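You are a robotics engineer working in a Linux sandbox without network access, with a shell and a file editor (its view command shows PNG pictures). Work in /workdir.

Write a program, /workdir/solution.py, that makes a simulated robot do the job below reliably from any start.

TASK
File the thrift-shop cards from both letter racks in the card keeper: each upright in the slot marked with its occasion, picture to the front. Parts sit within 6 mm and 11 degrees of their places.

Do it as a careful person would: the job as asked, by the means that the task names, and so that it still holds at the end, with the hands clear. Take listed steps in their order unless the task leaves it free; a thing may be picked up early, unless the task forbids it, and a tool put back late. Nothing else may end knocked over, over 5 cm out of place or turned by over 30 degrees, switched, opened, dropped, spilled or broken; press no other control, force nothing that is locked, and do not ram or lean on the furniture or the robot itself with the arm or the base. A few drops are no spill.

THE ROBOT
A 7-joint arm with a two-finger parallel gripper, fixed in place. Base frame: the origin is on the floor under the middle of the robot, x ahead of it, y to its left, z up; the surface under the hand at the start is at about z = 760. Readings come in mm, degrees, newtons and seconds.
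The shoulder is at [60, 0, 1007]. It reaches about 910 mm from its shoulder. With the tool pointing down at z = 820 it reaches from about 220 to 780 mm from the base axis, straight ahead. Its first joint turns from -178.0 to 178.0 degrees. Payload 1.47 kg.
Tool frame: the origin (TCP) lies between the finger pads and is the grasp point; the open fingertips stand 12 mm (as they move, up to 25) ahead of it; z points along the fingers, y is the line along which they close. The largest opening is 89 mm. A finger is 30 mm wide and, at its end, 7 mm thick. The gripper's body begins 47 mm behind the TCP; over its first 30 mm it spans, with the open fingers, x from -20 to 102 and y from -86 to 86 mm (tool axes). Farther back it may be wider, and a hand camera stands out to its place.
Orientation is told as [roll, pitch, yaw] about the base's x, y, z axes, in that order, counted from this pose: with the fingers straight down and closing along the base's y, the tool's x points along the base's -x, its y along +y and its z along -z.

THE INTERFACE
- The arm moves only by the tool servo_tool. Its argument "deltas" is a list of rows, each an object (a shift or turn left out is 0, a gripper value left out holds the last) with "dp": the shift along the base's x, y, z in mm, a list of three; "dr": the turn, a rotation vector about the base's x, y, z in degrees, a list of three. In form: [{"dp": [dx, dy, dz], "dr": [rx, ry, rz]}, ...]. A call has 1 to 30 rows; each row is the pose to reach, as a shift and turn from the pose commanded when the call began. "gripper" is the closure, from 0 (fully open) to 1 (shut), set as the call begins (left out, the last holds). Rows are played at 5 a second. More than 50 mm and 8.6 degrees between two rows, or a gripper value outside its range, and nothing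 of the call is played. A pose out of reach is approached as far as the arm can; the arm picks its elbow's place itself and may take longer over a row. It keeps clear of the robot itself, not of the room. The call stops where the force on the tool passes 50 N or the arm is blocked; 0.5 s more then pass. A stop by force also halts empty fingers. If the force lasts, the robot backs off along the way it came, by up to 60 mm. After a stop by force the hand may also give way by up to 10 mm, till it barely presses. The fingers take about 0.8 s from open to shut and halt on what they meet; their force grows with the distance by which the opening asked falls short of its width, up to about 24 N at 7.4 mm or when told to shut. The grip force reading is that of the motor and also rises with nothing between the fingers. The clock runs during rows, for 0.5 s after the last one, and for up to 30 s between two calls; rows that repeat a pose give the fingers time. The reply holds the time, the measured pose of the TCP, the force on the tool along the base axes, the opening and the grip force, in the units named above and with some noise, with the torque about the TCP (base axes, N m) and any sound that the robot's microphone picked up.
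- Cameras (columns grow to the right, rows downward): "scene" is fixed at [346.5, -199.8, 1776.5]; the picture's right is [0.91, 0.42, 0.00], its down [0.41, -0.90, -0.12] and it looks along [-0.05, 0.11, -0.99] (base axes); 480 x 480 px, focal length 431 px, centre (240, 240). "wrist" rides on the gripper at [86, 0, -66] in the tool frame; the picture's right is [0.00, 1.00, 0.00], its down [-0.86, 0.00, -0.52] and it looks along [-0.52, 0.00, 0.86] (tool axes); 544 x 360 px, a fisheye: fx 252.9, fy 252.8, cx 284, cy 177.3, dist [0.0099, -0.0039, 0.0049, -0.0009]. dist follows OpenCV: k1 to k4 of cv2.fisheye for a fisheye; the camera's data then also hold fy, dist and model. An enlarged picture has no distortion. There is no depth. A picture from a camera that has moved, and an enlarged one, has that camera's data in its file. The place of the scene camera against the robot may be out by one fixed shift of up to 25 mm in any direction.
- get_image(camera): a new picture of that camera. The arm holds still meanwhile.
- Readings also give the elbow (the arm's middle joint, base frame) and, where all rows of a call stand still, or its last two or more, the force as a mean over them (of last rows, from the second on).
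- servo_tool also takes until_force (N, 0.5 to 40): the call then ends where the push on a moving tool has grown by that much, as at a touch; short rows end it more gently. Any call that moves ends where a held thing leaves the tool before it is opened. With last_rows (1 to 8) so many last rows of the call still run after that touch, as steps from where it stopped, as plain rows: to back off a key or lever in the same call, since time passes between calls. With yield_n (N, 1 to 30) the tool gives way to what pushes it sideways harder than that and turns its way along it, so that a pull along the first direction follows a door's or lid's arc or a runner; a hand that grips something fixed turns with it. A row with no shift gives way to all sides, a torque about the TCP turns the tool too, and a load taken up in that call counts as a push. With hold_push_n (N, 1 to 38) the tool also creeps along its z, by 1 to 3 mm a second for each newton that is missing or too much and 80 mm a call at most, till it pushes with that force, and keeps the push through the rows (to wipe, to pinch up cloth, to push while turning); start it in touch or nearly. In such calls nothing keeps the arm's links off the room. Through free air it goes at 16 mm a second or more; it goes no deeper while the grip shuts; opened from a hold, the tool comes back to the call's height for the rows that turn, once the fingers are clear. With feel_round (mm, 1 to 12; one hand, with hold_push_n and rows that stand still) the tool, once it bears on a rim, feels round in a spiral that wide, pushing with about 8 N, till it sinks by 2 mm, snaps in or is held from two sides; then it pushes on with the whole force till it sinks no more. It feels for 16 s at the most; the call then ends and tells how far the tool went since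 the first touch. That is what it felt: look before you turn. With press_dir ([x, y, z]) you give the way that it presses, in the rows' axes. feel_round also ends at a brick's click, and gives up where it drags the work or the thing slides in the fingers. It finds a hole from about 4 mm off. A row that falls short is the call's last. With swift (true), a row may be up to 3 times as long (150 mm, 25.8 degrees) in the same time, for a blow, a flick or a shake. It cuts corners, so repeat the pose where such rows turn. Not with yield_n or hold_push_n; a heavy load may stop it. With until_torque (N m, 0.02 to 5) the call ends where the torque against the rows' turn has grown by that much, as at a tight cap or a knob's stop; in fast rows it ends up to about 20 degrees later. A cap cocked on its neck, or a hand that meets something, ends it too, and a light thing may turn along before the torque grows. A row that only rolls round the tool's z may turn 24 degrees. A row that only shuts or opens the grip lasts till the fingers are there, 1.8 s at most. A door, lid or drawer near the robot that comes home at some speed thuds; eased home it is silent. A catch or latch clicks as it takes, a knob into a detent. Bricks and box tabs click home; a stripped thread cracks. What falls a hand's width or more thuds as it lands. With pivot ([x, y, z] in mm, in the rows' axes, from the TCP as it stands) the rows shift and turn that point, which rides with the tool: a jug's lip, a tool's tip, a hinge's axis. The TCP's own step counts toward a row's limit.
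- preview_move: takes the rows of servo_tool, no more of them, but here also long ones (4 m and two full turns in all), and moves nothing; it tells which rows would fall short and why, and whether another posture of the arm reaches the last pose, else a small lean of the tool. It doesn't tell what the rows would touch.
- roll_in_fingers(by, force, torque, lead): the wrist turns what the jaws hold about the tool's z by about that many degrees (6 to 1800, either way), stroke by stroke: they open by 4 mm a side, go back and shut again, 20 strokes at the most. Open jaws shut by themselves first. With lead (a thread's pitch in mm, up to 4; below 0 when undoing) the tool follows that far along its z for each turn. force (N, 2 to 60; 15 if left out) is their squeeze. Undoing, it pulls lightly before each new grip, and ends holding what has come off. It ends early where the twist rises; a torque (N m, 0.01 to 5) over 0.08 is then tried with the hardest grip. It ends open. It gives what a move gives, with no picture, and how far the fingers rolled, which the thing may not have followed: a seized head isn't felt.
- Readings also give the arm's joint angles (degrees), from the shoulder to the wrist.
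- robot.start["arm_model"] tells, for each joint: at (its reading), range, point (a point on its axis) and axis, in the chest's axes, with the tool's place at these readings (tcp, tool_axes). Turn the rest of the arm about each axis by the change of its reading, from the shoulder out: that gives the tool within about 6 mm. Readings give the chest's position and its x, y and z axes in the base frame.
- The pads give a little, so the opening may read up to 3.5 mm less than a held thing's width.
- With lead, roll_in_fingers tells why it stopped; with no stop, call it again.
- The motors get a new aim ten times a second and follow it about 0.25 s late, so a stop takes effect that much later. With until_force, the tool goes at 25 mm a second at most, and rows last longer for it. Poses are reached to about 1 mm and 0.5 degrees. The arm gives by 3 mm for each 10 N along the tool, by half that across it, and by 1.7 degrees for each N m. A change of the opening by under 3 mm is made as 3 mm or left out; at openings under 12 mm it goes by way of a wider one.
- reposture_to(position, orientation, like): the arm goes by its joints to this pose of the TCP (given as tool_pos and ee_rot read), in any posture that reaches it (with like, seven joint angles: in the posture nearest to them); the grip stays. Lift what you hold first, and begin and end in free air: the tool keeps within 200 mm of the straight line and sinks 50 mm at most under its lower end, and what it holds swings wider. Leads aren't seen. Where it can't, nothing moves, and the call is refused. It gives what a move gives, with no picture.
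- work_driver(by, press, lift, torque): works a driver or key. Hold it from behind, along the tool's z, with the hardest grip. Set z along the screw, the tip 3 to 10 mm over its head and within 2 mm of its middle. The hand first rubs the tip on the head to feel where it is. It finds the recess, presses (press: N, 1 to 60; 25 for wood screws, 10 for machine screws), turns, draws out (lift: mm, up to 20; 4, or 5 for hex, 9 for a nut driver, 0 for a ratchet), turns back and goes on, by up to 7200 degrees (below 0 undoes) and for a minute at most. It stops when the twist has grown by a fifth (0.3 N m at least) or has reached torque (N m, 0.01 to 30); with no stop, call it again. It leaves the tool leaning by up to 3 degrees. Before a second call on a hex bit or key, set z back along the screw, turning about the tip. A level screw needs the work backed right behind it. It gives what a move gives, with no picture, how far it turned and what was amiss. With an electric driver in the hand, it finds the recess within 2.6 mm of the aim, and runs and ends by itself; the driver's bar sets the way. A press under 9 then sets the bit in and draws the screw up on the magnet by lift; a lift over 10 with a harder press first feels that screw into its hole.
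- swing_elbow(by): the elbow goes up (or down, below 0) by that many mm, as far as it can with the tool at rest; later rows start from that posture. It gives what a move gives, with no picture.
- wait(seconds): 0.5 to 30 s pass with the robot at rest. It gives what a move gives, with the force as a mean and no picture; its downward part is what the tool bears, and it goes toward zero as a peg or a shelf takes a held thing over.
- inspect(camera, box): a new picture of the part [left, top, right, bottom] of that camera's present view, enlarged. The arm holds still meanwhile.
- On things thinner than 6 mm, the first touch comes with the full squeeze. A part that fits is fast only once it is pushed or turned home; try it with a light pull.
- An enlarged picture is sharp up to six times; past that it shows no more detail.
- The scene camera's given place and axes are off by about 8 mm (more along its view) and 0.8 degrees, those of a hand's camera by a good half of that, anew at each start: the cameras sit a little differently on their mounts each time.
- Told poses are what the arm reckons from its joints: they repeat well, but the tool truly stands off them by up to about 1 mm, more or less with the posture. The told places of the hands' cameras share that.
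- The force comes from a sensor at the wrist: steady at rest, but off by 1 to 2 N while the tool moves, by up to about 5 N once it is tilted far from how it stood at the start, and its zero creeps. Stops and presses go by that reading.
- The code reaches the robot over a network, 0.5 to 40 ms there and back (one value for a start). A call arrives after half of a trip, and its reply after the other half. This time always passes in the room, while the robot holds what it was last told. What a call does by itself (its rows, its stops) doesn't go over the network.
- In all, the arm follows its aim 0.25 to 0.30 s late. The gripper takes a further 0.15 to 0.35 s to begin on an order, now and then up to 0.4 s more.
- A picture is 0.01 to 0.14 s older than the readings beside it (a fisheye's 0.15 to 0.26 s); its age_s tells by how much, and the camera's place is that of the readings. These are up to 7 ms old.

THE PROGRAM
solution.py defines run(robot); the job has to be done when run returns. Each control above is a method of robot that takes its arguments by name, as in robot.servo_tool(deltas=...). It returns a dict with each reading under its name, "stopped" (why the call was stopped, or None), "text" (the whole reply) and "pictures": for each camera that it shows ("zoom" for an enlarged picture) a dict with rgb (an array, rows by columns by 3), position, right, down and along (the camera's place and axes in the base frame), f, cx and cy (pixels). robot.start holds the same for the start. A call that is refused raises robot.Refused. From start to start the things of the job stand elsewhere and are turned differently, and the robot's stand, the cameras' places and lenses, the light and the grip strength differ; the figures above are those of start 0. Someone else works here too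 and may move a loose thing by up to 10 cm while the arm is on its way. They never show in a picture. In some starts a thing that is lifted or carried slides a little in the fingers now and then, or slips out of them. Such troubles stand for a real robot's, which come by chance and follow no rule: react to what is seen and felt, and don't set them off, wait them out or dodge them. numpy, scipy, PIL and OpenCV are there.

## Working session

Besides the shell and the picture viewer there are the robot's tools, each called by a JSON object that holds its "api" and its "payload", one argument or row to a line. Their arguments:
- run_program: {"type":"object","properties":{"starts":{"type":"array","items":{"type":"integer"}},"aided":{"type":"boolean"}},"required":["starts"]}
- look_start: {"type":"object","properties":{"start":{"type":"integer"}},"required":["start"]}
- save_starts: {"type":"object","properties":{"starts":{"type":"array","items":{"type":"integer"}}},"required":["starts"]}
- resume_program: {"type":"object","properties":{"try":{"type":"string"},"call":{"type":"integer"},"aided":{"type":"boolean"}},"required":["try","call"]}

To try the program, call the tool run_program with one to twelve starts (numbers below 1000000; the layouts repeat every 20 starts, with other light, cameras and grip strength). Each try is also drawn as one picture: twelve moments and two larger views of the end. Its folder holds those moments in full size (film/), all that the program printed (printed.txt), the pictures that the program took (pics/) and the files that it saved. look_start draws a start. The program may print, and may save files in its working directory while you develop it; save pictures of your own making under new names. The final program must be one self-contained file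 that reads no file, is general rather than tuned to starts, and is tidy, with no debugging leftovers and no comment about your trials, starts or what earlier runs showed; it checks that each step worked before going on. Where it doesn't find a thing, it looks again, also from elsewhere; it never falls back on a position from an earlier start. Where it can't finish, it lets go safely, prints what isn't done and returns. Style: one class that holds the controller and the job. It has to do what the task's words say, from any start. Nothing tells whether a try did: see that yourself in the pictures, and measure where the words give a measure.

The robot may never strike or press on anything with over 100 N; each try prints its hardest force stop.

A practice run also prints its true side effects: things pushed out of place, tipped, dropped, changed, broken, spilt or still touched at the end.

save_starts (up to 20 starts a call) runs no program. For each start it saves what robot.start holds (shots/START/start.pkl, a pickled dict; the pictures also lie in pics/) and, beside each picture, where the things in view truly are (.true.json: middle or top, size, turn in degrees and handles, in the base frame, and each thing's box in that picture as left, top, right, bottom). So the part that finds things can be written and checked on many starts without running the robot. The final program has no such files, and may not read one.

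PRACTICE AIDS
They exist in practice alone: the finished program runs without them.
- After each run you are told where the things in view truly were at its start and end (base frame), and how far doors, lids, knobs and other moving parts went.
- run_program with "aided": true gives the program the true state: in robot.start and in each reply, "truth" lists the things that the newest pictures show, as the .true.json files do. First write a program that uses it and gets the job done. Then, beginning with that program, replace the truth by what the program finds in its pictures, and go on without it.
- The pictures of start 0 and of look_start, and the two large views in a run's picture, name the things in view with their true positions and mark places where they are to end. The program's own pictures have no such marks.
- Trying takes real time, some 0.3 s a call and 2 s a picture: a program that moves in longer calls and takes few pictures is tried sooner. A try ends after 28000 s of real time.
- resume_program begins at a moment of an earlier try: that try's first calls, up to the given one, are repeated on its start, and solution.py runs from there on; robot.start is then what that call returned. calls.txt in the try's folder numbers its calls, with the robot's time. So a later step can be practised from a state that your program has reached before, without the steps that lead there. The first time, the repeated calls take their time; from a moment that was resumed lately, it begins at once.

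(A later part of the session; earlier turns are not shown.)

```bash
            _, top, _, (column, row) = cv2.minMaxLoc(score)
            if top > best[0]:
                best = (top, frame @ self.pose((axis[row] + 90, axis[column] + 156, 0)))
        return best

    def find_arrows(self, view, keeper, which):
        """Those of the labels' red arrows that show near their places: indices and pixels."""
        axis = np.arange(-11, 11.1, 0.25)
        found, pixels = [], []
        for index in which:
            frame = keeper @ self.pose(ARROWS[index])
            patch = self.flatten(view, frame, axis, axis)
            paper = patch[patch[..., 2] >= np.percentile(patch[..., 2], 75)].mean(0)
            red = (patch / (paper + 1)) @ np.float32([1, -2, 1])
            _, peak, _, (column, row) = cv2.minMaxLoc(cv2.GaussianBlur(red, (0, 0), 4))
            near = np.hypot(axis[:, None] - axis[row], axis[None, :] - axis[column]) < 5
            weight = np.clip(red - 0.4 * peak, 0, None) * near
            if peak > 0.15 and 8 < np.count_nonzero(weight) / 16 < 45 and max(abs(axis[[row, column]])) < 8.5:
                middle = np.array([weight.sum(1) @ axis, weight.sum(0) @ axis, 0]) / weight.sum()
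                found.append(index)
                pixels.append(self.project(view, self.apply(frame, middle)))
        return found, np.reshape(pixels, (-1, 2))

    def sight_keeper(self, guess, yaw, height, tilt=0, shift=0):
        """Looks at the keeper from above: the view, the keeper's seeming pose and its arrows."""
        self.travel(self.overlook(guess @ self.pose((shift, 0, 0)), yaw, height, tilt))
        view = self.look(self.apply(guess, OUTLINE), margin=25)
        _, seen = self.match_keeper(view, guess[:3, 3], self.heading(guess) + np.arange(-6, 6.1, 1.5), 220, 2)
        return (view, seen, *self.find_arrows(view, seen, range(len(ARROWS))))

    def keeper_guesses(self):
        """Likely poses of the keeper, from the fixed camera and from ever new places of the hand."""
        pictures = self.robot.start["pictures"]
        for bearing in (None, 0, 45, -45, 90):
            if bearing is not None:
                spot = self.pose(turn=(0, 0, bearing)) @ self.pose((450, 0, TABLE_Z))
                self.travel(self.overlook(spot, 180, 360))
                pictures = {name: self.robot.get_image(camera=name)["pictures"][name] for name in pictures}
            matches = [self.match_keeper(self.view(picture, np.eye(4)), (400, 100, TABLE_Z + KEEPER_HEIGHT),
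                                         np.arange(-90, 90, 4.5), 750, 3) for picture in pictures.values()]
            for score, pose in sorted(matches, key=lambda match: -match[0]):
                if score > 0.45:
                    facing = np.cos(np.radians(self.heading(pose) - self.bearing(pose))) > 0
                    yield pose if facing else pose @ self.pose(turn=(0, 0, 180))

    def calibrate(self, guess, sights):
        """Fits the keeper's pose and the camera's true mount to the arrows; tells whether they fit."""
        def poses(values):
            return self.pose(values[:3], values[3:6]), guess @ self.pose(values[6:9], (0, 0, values[9]))

        def misfit(values):
            error, keeper = poses(values)
            return np.concatenate([(self.project(dict(view, pose=view["told"] @ error),
                                                 self.apply(keeper, ARROWS[found])) - pixels).ravel()
                                   for view, _, found, pixels in sights])

        fit = least_squares(misfit, np.zeros(10), loss="soft_l1", f_scale=0.5)
        if np.median(abs(fit.fun)) > 1:
            return False
        self.mount_error, self.keeper = poses(fit.x)
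        return True

    def label_print(self, view, index):
        """How much ink lies along a label's word, from its first letter to its last."""
        back, left, _ = ARROWS[index]
        frame = self.keeper @ self.pose((back, np.sign(left) * 131.5, 0), (0, 0, 180))
        view = dict(view, pose=view["told"] @ self.mount_error)
        grey = self.flatten(view, frame, np.arange(-9, 9, 0.25), np.arange(-22.5, 22.5, 0.25))[..., 1]
        paper = np.maximum(cv2.blur(cv2.dilate(grey, np.ones((25, 25))), (25, 25)), 1)
        ink = np.clip(0.85 - grey / paper, 0, None)
        rows = np.nonzero(ink.mean(1) >= 0.25 * ink.mean(1).max())[0]
        word = cv2.resize(ink[rows[0]:rows[-1] + 1], (LABEL_SIZE[1], LABEL_SIZE[0]), interpolation=cv2.INTER_AREA)
        return word / max(word.max(), 1e-6)

    @staticmethod
    def decode(digits, shape):
        return np.array([int(digit, 16) for digit in digits], float).reshape(shape) / 15

    @staticmethod
    def likeness(one, other):
        one, other = one - one.mean(), other - other.mean()
        return (one * other).sum() / (np.linalg.norm(one) * np.linalg.norm(other) + 1e-9)

    def read_labels(self, views):
        """Gives each occasion the slot whose label names it; tells whether all could be read."""
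        names = list(LABELS)
        prints = [[self.label_print(view, index) for view in views] for index in range(len(SLOTS))]
        scores = np.array([[max(self.likeness(seen, self.decode(LABELS[name], LABEL_SIZE)) for seen in label)
                            for label in prints] for name in names])
        rows, slots = linear_sum_assignment(-scores)
        self.slot_of = {names[row]: slot for row, slot in zip(rows, slots)}
        return scores[rows, slots].min() > 0.4

    def find_keeper(self):
        """Finds the keeper, calibrates the camera on it and reads its labels."""
        self.set_opening(FULL_OPENING)
        for guess in self.keeper_guesses():
            turn = 1 if self.reading["joint angles"][6] > 0 else -1
            sights = []
            for yaw, height, tilt, shift in ((90, 220, 0, -70), (90, 220, 0, 60), (180, 230, 0, 0),
                                             (270, 220, 0, -70), (270, 220, 0, 60), (270, 220, 20, 0)):
                sight = self.sight_keeper(guess, turn * yaw, height, tilt, shift)
                if len(sight[2]) >= 6:
                    sights.append(sight)
                    guess = sight[1]
                elif not sights:
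                    break
            if len(sights) >= 4 and self.calibrate(guess, sights) and self.read_labels([s[0] for s in sights]):
                return True
        return False

    def check_keeper(self, side):
        """Updates the keeper's pose from the arrows on one side; tells whether they were there."""
        which = np.nonzero(ARROWS[:, 1] * side > 0)[0]
        view = self.look(self.apply(self.keeper, ARROWS[which]), margin=20)
        found, pixels = self.find_arrows(view, self.keeper, which)
        if len(found) < 5:
            return False

        def shifted(values):
            return self.keeper @ self.pose((values[0], values[1], 0), (0, 0, values[2]))

        fit = least_squares(lambda values: (self.project(view, self.apply(shifted(values), ARROWS[found]))
                                            - pixels).ravel(), np.zeros(3), loss="soft_l1")
        self.keeper = shifted(fit.x)
        return True

    # -------------------------------------------------------------------- cards

    @staticmethod
    def soften(contrast):
        return contrast / (abs(contrast) + 0.15)

    def edge_profile(self, view, starts, ends, count):
        """How much like a card's white edge each line is along its length, from -1 to 1."""
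        points = starts[:, None] + np.linspace(0, 1, count)[:, None] * (ends - starts)[:, None]
        pixels = self.project(view, points)
        along = pixels[:, -1] - pixels[:, 0]
        across = along[:, ::-1] * (1, -1) / (np.linalg.norm(along, axis=1, keepdims=True) + 1e-9)
        width = np.maximum(1.2 * view["f"] / np.linalg.norm(points - view["pose"][:3, 3], axis=-1), 2)
        middle, one, other = (self.sample(view["white"], pixels + sign * width[..., None] * across[:, None])
                              for sign in (0, 1, -1))
        return (self.soften(middle - one) + self.soften(middle - other)) / 2

    def top_edges(self, views, place):
        """Top edges of standing cards that all views agree on, as poses of their middles."""
        axis = np.arange(-190, 191, dtype=float)
        corners = np.float32([[0, 0], [len(axis) - 1, 0], [0, len(axis) - 1]])
        square = np.array([[-190, -190, 0], [-190, 190, 0], [190, -190, 0]], float)
        peaks = []
        for top in RACK_TOPS:
            level = self.pose((*place[:2, 3], self.table_z() + top), (0, 0, self.heading(place)))
            flats = [self.flatten(view, level, axis, axis, "white") for view in views]
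            for angle in np.arange(-44, 45, 2.0):
                turn = self.pose(turn=(0, 0, angle))
                warp = cv2.getAffineTransform(np.float32(self.apply(turn, square)[:, 1::-1] + 190), corners)
                scores = []
                for flat in flats:
                    image = cv2.blur(cv2.warpAffine(flat, warp, flat.shape, borderMode=cv2.BORDER_REPLICATE), (5, 1))
                    ridge = self.soften(image - np.maximum(np.roll(image, 2, 0), np.roll(image, -2, 0)))
                    ridge = cv2.dilate(np.maximum(ridge, 0), np.ones((2, 1)))
                    scores.append(cv2.blur(ridge, (89, 1)))
                score = np.min(scores, 0)
                for row, column in np.argwhere((score > 0.2) & (score == cv2.dilate(score, np.ones((15, 45))))):
                    peaks.append((score[row, column] + np.mean([each[row, column] for each in scores]),
                                  level @ turn @ self.pose((axis[row] - 0.5, axis[column], 0))))
        edges = []
        for score, edge in sorted(peaks, key=lambda peak: -peak[0]):
            gaps = [abs(self.apply(np.linalg.inv(other), edge[:3, 3])) for other in edges]
            in_keeper = np.all(abs(self.apply(np.linalg.inv(self.keeper), edge[:3, 3])[:2]) < (110, 130))
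            if not in_keeper and not any(gap[0] < 20 and gap[1] < 90 for gap in gaps):
                edges.append(edge)
                self.note("edge", score, edge)
        return edges

    def survey(self, place, side):
        """The top edges of the cards that stand about a place, front ones first."""
        level = self.pose((*place[:2, 3], self.table_z() + RACK_TOPS.mean()), (0, 0, self.heading(place)))
        first = self.overlook(self.turned(level, level[:3, 3], level[:3, 1] * 4), -90 * side, 220)
        second = self.turned(first, level[:3, 3], level[:3, 1] * -20)
        views = []
        for tool in (first, second):
            self.travel(tool, gripper=0.0)
            views.append(self.look(self.apply(level, [(-150, 0, 0), (150, 0, 0), (0, -130, 0), (0, 130, 0)])))
        return sorted(self.top_edges(views, level), key=lambda edge: edge[2, 3])

    def fit_card(self, views, top, side, play):
        """Fits a card's top edge and its near side edge: the card's pose and each view's scores."""
        def lines(values):
            back, left, up, yaw, lean = values.T
            yaw, lean = np.radians(yaw), np.radians(lean)
            middle = np.stack([back, left, up], 1)
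            half = np.stack([-np.sin(yaw), np.cos(yaw), 0 * yaw], 1) * side * CARD_WIDTH / 2
            down = -np.stack([np.sin(lean) * np.cos(yaw), np.sin(lean) * np.sin(yaw), np.cos(lean)], 1)
            ends = (middle - 0.9 * half, middle + 0.9 * half, middle + half + 2 * down, middle + half + 85 * down)
            return [self.apply(top, end) for end in ends]

        def scores(values):
            a, b, c, d = lines(values)
            return np.array([[self.edge_profile(view, a, b, 40).mean(1), self.edge_profile(view, c, d, 40).mean(1)]
                             for view in views])

        rise = 4 if len(views) > 1 else 0
        best = np.zeros(5)
        for weights, spans, steps in (((1, 0), (play, 0, rise, 4, 0), (0.4, 1, 1, 0.5, 1)),
                                      ((0, 1), (0, 14, 0, 0, 8), (1, 0.5, 1, 1, 0.4)),
                                      ((1, 0.5), (0.6, 0, rise / 4, 0.6, 0), (0.1, 1, 0.25, 0.15, 1)),
                                      ((0, 1), (0, 1.5, 0, 0, 0.8), (1, 0.15, 1, 1, 0.1))):
            axes = [np.arange(-span, span + step / 2, step) for span, step in zip(spans, steps)]
            values = best + np.stack(np.meshgrid(*axes), -1).reshape(-1, 5)
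            best = values[np.argmax(np.dot(weights, scores(values).sum(0)))]
        card = (top @ self.pose(best[:3], (0, 0, best[3])) @ self.pose(turn=(0, best[4], 0))
                @ self.pose((0, 0, -CARD_HEIGHT)))
        self.note("fit", best, scores(best[None])[..., 0])
        return card, scores(best[None])[..., 0]

    def top_of(self, card):
        return self.pose(self.apply(card, (0, 0, CARD_HEIGHT)), (0, 0, self.heading(card)))

    def corners(self, card):
        return self.apply(card, [(0, side * CARD_WIDTH / 2, up) for side in (1, -1) for up in (RACK_DEPTH, CARD_HEIGHT)])

    def face_print(self, view, card):
        """A small picture of the upper part of a card's face."""
        frame = card @ self.pose((-0.5, 0, CARD_HEIGHT), (0, 90, 0))
        return self.flatten(view, frame, np.arange(0, 100, 0.5), np.arange(44, -44, -0.5))

    def name_card(self, view, card):
        return None

    def measure_hold(self, hold):
        """The tool's pose on the held card as the camera shows it, or None if it shows no card."""
        side = np.sign(hold[1, 0])
        tool = self.tool()
        card = tool @ np.linalg.inv(hold)
        foot, shoulder = (self.apply(card, (0, side * CARD_WIDTH / 2, up)) for up in (0, CARD_HEIGHT))
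        beyond = foot + side * 22 * card[:3, 1]
        fingers = self.apply(tool, [(FINGER_SIDE, 0, FINGER_TIP - 3), (FINGER_SIDE, 0, -16)])
        view = self.look([beyond, *fingers])

        # The top edge shows as a white line that ends where it passes between the black fingers.
        shifts = np.arange(-1.5, 1.6, 0.1)[:, None] * tool[:3, 1]
        profile = self.edge_profile(view, fingers[0] + shifts, fingers[1] + shifts, 140)
        length = np.cumsum(profile[np.argmax(profile.sum(1))] - 0.3)
        pinch = fingers[0] + (fingers[1] - fingers[0]) * (np.argmax(length) + 0.5) / 139

        # The side edge is a white line that ends at the card's foot.
        start = foot - side * 22 * card[:3, 1]
        ahead, behind = (grid.reshape(-1, 1) * card[:3, 0] for grid in np.meshgrid(*[np.arange(-3, 3.1, 0.15)] * 2))
        profile = self.edge_profile(view, start + behind, beyond + ahead, 177)
        run = np.cumsum(profile - 0.25, axis=1)
        line, end = np.unravel_index(np.argmax(run), run.shape)
        share = (end + 0.5) / 176
        tip = (start + behind[line]) * (1 - share) + (beyond + ahead[line]) * share
        self.note("holdscore", length.max(), run.max(), end)
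        if length.max() < 2 or run.max() < 3 or end > 170:
            return None

        def moved(values):
            slide, twist, skew = values
            grip = hold[:3, 3]
            return self.pose((0, 0, slide)) @ self.turned(hold, grip, (twist, skew, 0))

        def misfit(values):
            card = tool @ np.linalg.inv(moved(values))
            corner = self.apply(card, (0, side * CARD_WIDTH / 2, 0))
            return [*(self.project(view, corner) - self.project(view, tip)),
                    self.apply(np.linalg.inv(card), pinch)[2] - CARD_HEIGHT]

        fit = least_squares(misfit, np.zeros(3))
        self.note("hold", fit.x)
        return moved(fit.x)

    def note(self, *items):
        pass

    # ---------------------------------------------------------------------- job

    def slot(self, name):
        return self.keeper @ self.pose(SLOTS[self.slot_of[name]])

    def examine(self, top, side):
        """Looks closely at a standing card: its pose, its occasion and the view, or None."""
        tool = top @ self.pose((-70, -side * 25, 95 + GRIP_DEPTH - CARD_HEIGHT)) @ self.grip_pose(side)
        self.travel(self.within_reach(tool, top[:3, 3]), gripper=0.0)
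        view = self.look(self.corners(top @ self.pose((-8, 0, -CARD_HEIGHT))), margin=22)
        card, scores = self.fit_card([view], top, side, 8)
        name = self.name_card(view, card) if scores.min() > 0.15 else None
        return name and (card, name, view)

    def choose_grip(self, seat, name, side):
        """The plainest grip with which the arm reaches both the card's seat and its slot."""
        for offset, slant in GRIPS:
            hold = self.grip_pose(side, offset, slant)
            poses = (seat @ self.pose((12, 0, DRAW)) @ hold, self.raised(self.slot(name), 45) @ hold)
            if max(map(self.stretch, poses)) <= REACH + 6:
                return hold
        return None

    def seat_of(self, card):
        """Where a leaning card would stand upright in the middle of its rack's slot."""
        middle = self.apply(card, (0, 0, RACK_DEPTH / 2))
        return self.pose(middle - (0, 0, RACK_DEPTH / 2), (0, 0, self.heading(card)))

    def pick(self, card, view, hold, side):
        """Pinches a card, stands it upright and draws it out; tells whether it is in the hand."""
        def astride(card):
            return self.pose(self.apply(card, (0, 0, CARD_HEIGHT - 14)), (0, 0, self.heading(card))) \
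                @ self.pose((0, 0, 14 - CARD_HEIGHT)) @ hold

        top = self.top_of(card)
        hover = self.within_reach(self.raised(astride(card), 60), top[:3, 3])
        self.move(hover, gripper=1 - PICK_OPENING / FULL_OPENING)
        card, scores = self.fit_card([view, self.look(self.corners(card))], top, side, 2)
        if scores[:, 0].min() < 0.15:
            return False
        grasp = self.seat_of(card) @ hold
        self.note("card", card)
        if not (self.move(self.raised(astride(card), DRAW)) and self.move(astride(card), 5, until_force=3)
                and self.move(grasp, 4)):
            return False
        unloaded = self.reading["ft_force"][2]
        self.set_opening(0)
        if not (self.holding() and self.move(self.raised(grasp, DRAW), 5, until_force=3)):
            return False
        return self.holding() and unloaded - self.reading["ft_force"][2] < 2

    def carry(self, card, hold, **options):
        """Takes the held card's foot to a pose; tells whether it got there, still held."""
        return self.move(self.within_reach(card @ hold, card[:3, 3]), **options) and self.holding()

    def at_height(self, pose, over_table):
        return self.raised(pose, self.table_z() + over_table - pose[2, 3])

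    def insert(self, name, hold, side):
        """Lowers the held card into its slot and lets go; tells whether it went home."""
        high = RACK_TOPS[-1] + 18
        if not self.carry(self.at_height(self.aim @ np.linalg.inv(hold), high), hold):
            return False
        row = SLOTS[self.slot_of[name], 0]
        if not self.carry(self.at_height(self.keeper @ self.pose((row, side * 52.5, 0)), high), hold):
            return False
        self.check_keeper(side)
        self.note("keeper", self.keeper)
        for nudge in (0, 0, 2, -2, 4, -4):
            slot = self.slot(name) @ self.pose((0, nudge, 0))
            if not self.carry(self.raised(slot, CARD_HEIGHT + 20), hold):
                return False
            seen = self.measure_hold(hold)
            hold = hold if seen is None else seen
            self.carry(self.raised(slot, CARD_HEIGHT + 20), hold)
            if (self.carry(self.raised(slot, 80), hold, step=5, until_force=3)
                    and self.carry(self.raised(slot, KEEPER_DEPTH + 10), hold, step=5, until_force=3)
                    and self.move(self.raised(slot, 6) @ hold, 2, until_force=2.5)):
                self.move(self.raised(slot, -4) @ hold, 1, until_force=2)
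            if not self.holding():
                return False
            depth = (np.linalg.inv(slot) @ self.tool() @ np.linalg.inv(hold))[2, 3]
            self.note("depth", depth)
            if depth < 14:
                self.release(slot, hold, depth)
                return True
            self.move(self.raised(self.aim, 15))
        return False

    def release(self, slot, hold, depth):
        self.move(slot @ self.pose((self.bias(), 0, depth + 0.5)) @ hold, 2)
        self.set_opening(RELEASE_OPENING)
        self.move(self.raised(self.aim, DRAW), 8)

    def bias(self):
        return 1.5

    def stands_filed(self, name, side):
        """Tells whether a card's top edge shows over its slot."""
        top = self.top_of(self.slot(name))
        tool = top @ self.pose((0, -side * 25, 90 + GRIP_DEPTH - CARD_HEIGHT)) @ self.grip_pose(side)
        self.move(self.within_reach(tool, top[:3, 3]))
        view = self.look(self.corners(self.slot(name)), margin=35)
        _, scores = self.fit_card([view], top, side, 14)
        return scores[0, 0] > 0.15

    def file_card(self, top, side):
        """Files the card with this top edge; tells whether it stands in its slot."""
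        seen = self.examine(top, side)
        if not seen:
            return False
        card, name, view = seen
        hold = self.choose_grip(self.seat_of(card), name, side)
        if hold is None:
            print(f"The {name} card is out of reach.")
            return False
        if self.pick(card, view, hold, side) and self.insert(name, hold, side):
            if self.stands_filed(name, side):
                self.filed.add(name)
                return True
            return False
        self.set_opening(PICK_OPENING)
        self.move(self.within_reach(self.raised(self.aim, 60), self.aim[:3, 3]))
        return False

    def run(self):
        if not self.find_keeper():
            print("Not done: the card keeper was not found.")
            return
        places = [self.keeper @ self.pose((-40, side * 280, 0)) for side in (1, -1)]
        for place in sorted(places, key=lambda place: np.hypot(*(place[:2, 3] - self.shoulder[:2]))):
            side = 1 if self.bearing(place) < self.heading(self.keeper) else -1
            for _ in range(3):
                if all(self.file_card(top, side) for top in self.survey(place, side)):
                    break
        self.travel(self.overlook(self.keeper, -90 * side, 280))


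def run(robot):
    CardFiler(robot).run()
E
cat > dev/wrap.py <<'E'


# ---- development logging ----
import builtins, pickle, traceback
np.set_printoptions(precision=2, suppress=True, linewidth=250)
def log(*a):
    with open('log.txt','a') as f: builtins.print(*a,file=f)
class Dev(CardFiler):
    def __init__(s,r):
        CardFiler.__init__(s,r); s.pics=[]; s.T={}; s.up(r.start); s.cur=None
    def up(s,r):
        for t in r.get('truth',[]): s.T[t['name']]=t
    def note(s,*a):
        log('   ',*[ (np.r_[x[:3,3],s.heading(x)] if getattr(x,'shape',0)==(4,4) else (x.ravel() if hasattr(x,'ravel') else x)) for x in a])
    def look(s,points,margin=12):
        import sys
        tag=sys._getframe(1).f_code.co_name
        real=s.robot; got=[]
        class P:
            def inspect(_,**k): got.append(real.inspect(**k)); return got[-1]
        s.robot=P()
        try: v=CardFiler.look(s,points,margin)
        finally: s.robot=real
        r=got[0]; s.up(r)
        s.pics.append((f'{tag} {s.cur}',dict(pictures=dict(r['pictures']),truth=r.get('truth'),err=s.mount_error,tool=s.tool(),keeper=s.keeper,points=np.array(points),args={k:x for k,x in sys._getframe(1).f_locals.items() if k in('top','side','hold','card','level','guess','name')})))
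        return v
    def play(s,poses,**o):
        ok=CardFiler.play(s,poses,**o); r=s.reading
        e=np.linalg.inv(poses[-1])@s.tool()
        with open('moves.txt','a') as f: builtins.print(r['time'],len(poses),o,r['tool_pos'],r['ee_rot'],'err',e[:3,3],Rotation.from_matrix(e[:3,:3]).as_rotvec(degrees=True),r['ft_force'],r['opening'],r['joint angles'],round(s.stretch(poses[-1])),r['stopped'],file=f)
        if not ok and not('as much as was asked' in str(r['stopped']) and o.get('until_force')==2): log('  STOP',r['time'],r['tool_pos'],o,str(r['stopped'])[:90])
        return ok
    def calibrate(s,g,si):
        ok=CardFiler.calibrate(s,g,si)
        log('calib',ok,[len(x[2]) for x in si],s.mount_error[:3,3],Rotation.from_matrix(s.mount_error[:3,:3]).as_rotvec(degrees=True),s.T.get('card keeper',{}).get('centre')); 
        if ok: s.note('keeper',s.keeper)
        return ok
    def name_card(s,view,card):
        n=CardFiler.name_card(s,view,card)
        if s.T:
            c=s.apply(card,(0,0,63.5)); t=min((t for k,t in s.T.items() if k.startswith('small')),key=lambda t:np.linalg.norm(c-t['centre']))
            tn=t['name'][6:-5]; log('card',tn,n,'err',(c-t['centre'])@card[:3,:3],round(s.heading(card)-t['yaw']-90,1)); n=n or tn
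        else: log('card',n)
        s.cur=n; s.pics[-1][1]['card']=card; s.pics[-1][1]['name']=n
        return n
    def measure_hold(s,hold):
        h=CardFiler.measure_hold(s,hold)
        t=s.T.get(f'small {s.cur} card')
        if t and h is not None:
            c=s.tool()@np.linalg.inv(h); log('    holderr',(s.apply(c,(0,0,63.5))-t['centre'])@c[:3,:3],t['tilt'],round(float(np.degrees(np.arccos(min(1,c[2,2])))),1))
        return h
    def stands_filed(s,name,side):
        ok=CardFiler.stands_filed(s,name,side); t=s.T.get(f'small {name} card')
        if t:
            K=s.T['card keeper']; k=s.pose(K['centre'],(0,0,K['yaw']+90))
            log('  FILED',name,ok,s.apply(np.linalg.inv(k),t['centre'])[:2]-SLOTS[s.slot_of[name],:2],t['tilt'],t['foot_top_z'],'bias',getattr(s,'b',None))
        else: log('  FILED',name,ok)
        return ok
    def bias(s):
        s.b=[0,1,1.5,2,2.5,-1.5][len(s.filed)%6]; return s.b
def run(robot):
    d=Dev(robot)
    try: d.run()
    except Exception: log(traceback.format_exc()); raise
    finally: pickle.dump(d.pics,open('log.pkl','wb')); log('done',len(d.filed))
E
cat > dev/mk.sh <<'E'
#!/bin/bash
# mk.sh [final]
cd /workdir
python3 - <<'P'
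s=open('dev/main.py').read().replace('#TABLES#\n',open('dev/tables.py').read())
open('dev/built.py','w').write(s)
P
if [ "$1" = final ]; then cp dev/built.py solution.py; else cat dev/built.py dev/wrap.py > solution.py; fi
E
chmod +x dev/mk.sh; echo 'LABEL_SIZE = (3, 30)
LABELS = {}' > dev/tables.py; dev/mk.sh
cat > dev/labels.py <<'E'
import sys,pickle,glob; sys.path.insert(0,'dev')
from built import *
np.set_printoptions(precision=2,suppress=True,linewidth=200)
NAMES=['christmas','birthday','thank-you','get-well','wedding','new baby','easter','halloween','valentine','good luck','new home','other']
class Rb:
    def __init__(s,n): s.start=pickle.load(open(f'shots/{n}/start.pkl','rb'))
if __name__=='__main__':
  P=[]
  for run in sorted(glob.glob('runs/00[45]_*')):
    f=CardFiler(Rb(run.split('start')[1])); L=pickle.load(open(run+'/log.pkl','rb'))
    V=[r for t,r in L if t.startswith('calz')]
    K=[t for r in V for t in r['truth'] if t['name']=='card keeper'][0]
    g=f.pose((*K['centre'][:2],793.5),(0,0,K['yaw']+90)); S=[]
    for r in V:
        v=f.view(r['pictures']['zoom'],np.eye(4)); sc,seen=f.match_keeper(v,g[:3,3],f.heading(g)+np.arange(-6,6.1,1.5),220,2)
        S.append((v,seen,*f.find_arrows(v,seen,range(12))))
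    print(run,f.calibrate(g,S),[len(s[2]) for s in S],f.keeper[:3,3]-g[:3,3],f.mount_error[:3,3])
    P+=[[f.label_print(s[0],i) for i in range(12)] for s in S]
  P=np.array(P); M=np.median(P,0); M/=M.max((1,2),keepdims=True)
  C=np.array([[[f.likeness(p[i],M[j]) for j in range(12)] for i in range(12)] for p in P])
  own=np.einsum('pii->pi',C); oth=(C-2*np.eye(12)).max(2)
  print(np.median(own,0),np.percentile(own,20,axis=0),np.median(oth,0),sep='\n')
  pickle.dump(dict(zip(NAMES,M)),open('dev/labels.pkl','wb'))
  cv2.imwrite('pics/m.png',cv2.resize(np.vstack([np.hstack([np.pad(x,1) for x in p]) for p in [M,*P[:12]]])*255,None,fx=4,fy=6,interpolation=0))
E
python3 dev/labels.py
```

```text
runs/004_start0 True [12, 12, 12, 12] [-0.25 -0.63 -0.06] [3.03 1.09 3.31]
runs/005_start1 True [12, 12, 12, 6] [-0.38  0.88 -0.48] [-3.8   4.54 -9.37]
runs/005_start2 True [12, 12, 12, 12] [ 0.87 -0.75  0.11] [3.58 0.34 1.64]
runs/005_start3 True [12, 12, 12, 12] [-0.56  1.04 -0.14] [-1.48  0.25 -4.2 ]
runs/005_start4 True [12, 12, 12, 12] [0.64 0.4  0.6 ] [-1.32 -0.47 -0.54]
runs/005_start5 True [12, 12, 12, 12] [-0.94  1.32  1.44] [-2.29  5.72  3.6 ]
runs/005_start6 True [12, 12, 12, 12] [-0.83 -1.24  0.91] [-0.28  0.57  1.7 ]
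runs/005_start7 True [12, 12, 12, 11] [-0.62 -0.78  0.66] [-3.54  1.97 -7.22]
runs/005_start8 True [12, 12, 12, 12] [-0.66 -1.34 -0.36] [ 0.68  2.64 -2.49]
[0.85 0.96 0.96 0.98 0.96 0.97 0.95 0.93 0.96 0.95 0.96 0.98]
[0.2  0.86 0.92 0.95 0.93 0.92 0.17 0.81 0.91 0.85 0.86 0.93]
[0.35 0.39 0.25 0.37 0.35 0.35 0.25 0.43 0.43 0.45 0.44 0.24][ WARN:0@4.553] global loadsave.cpp:1063 imwrite_ Unsupported depth image for selected encoder is fallbacked to CV_8U.
```

```bash
cd /workdir; ls dev runs; wc dev/*.py; cat dev/mk.sh
```

```text
dev:
aided.py
base.py
built.py
cal.py
exp1.py
geo.py
labels.pkl
labels.py
main.py
mk.sh
mont.py
show.py
tables.py
wrap.py

runs:
002_start1
003_start0
004_start0
005_start1
005_start2
005_start3
005_start4
005_start5
005_start6
005_start7
005_start8
006_start0
   87   216  4803 dev/aided.py
   35    99  1787 dev/base.py
  656  3825 33680 dev/built.py
   42   123  2164 dev/cal.py
   80   217  4352 dev/exp1.py
   18    45   967 dev/geo.py
   24    97  1570 dev/labels.py
  655  3819 33656 dev/main.py
   13    49   548 dev/mont.py
   17    53   765 dev/show.py
    2     7    33 dev/tables.py
   65   205  3566 dev/wrap.py
 1694  8755 87891 total
#!/bin/bash
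# mk.sh [final]
cd /workdir
python3 - <<'P'
s=open('dev/main.py').read().replace('#TABLES#\n',open('dev/tables.py').read())
open('dev/built.py','w').write(s)
P
if [ "$1" = final ]; then cp dev/built.py solution.py; else cat dev/built.py dev/wrap.py > solution.py; fi
```

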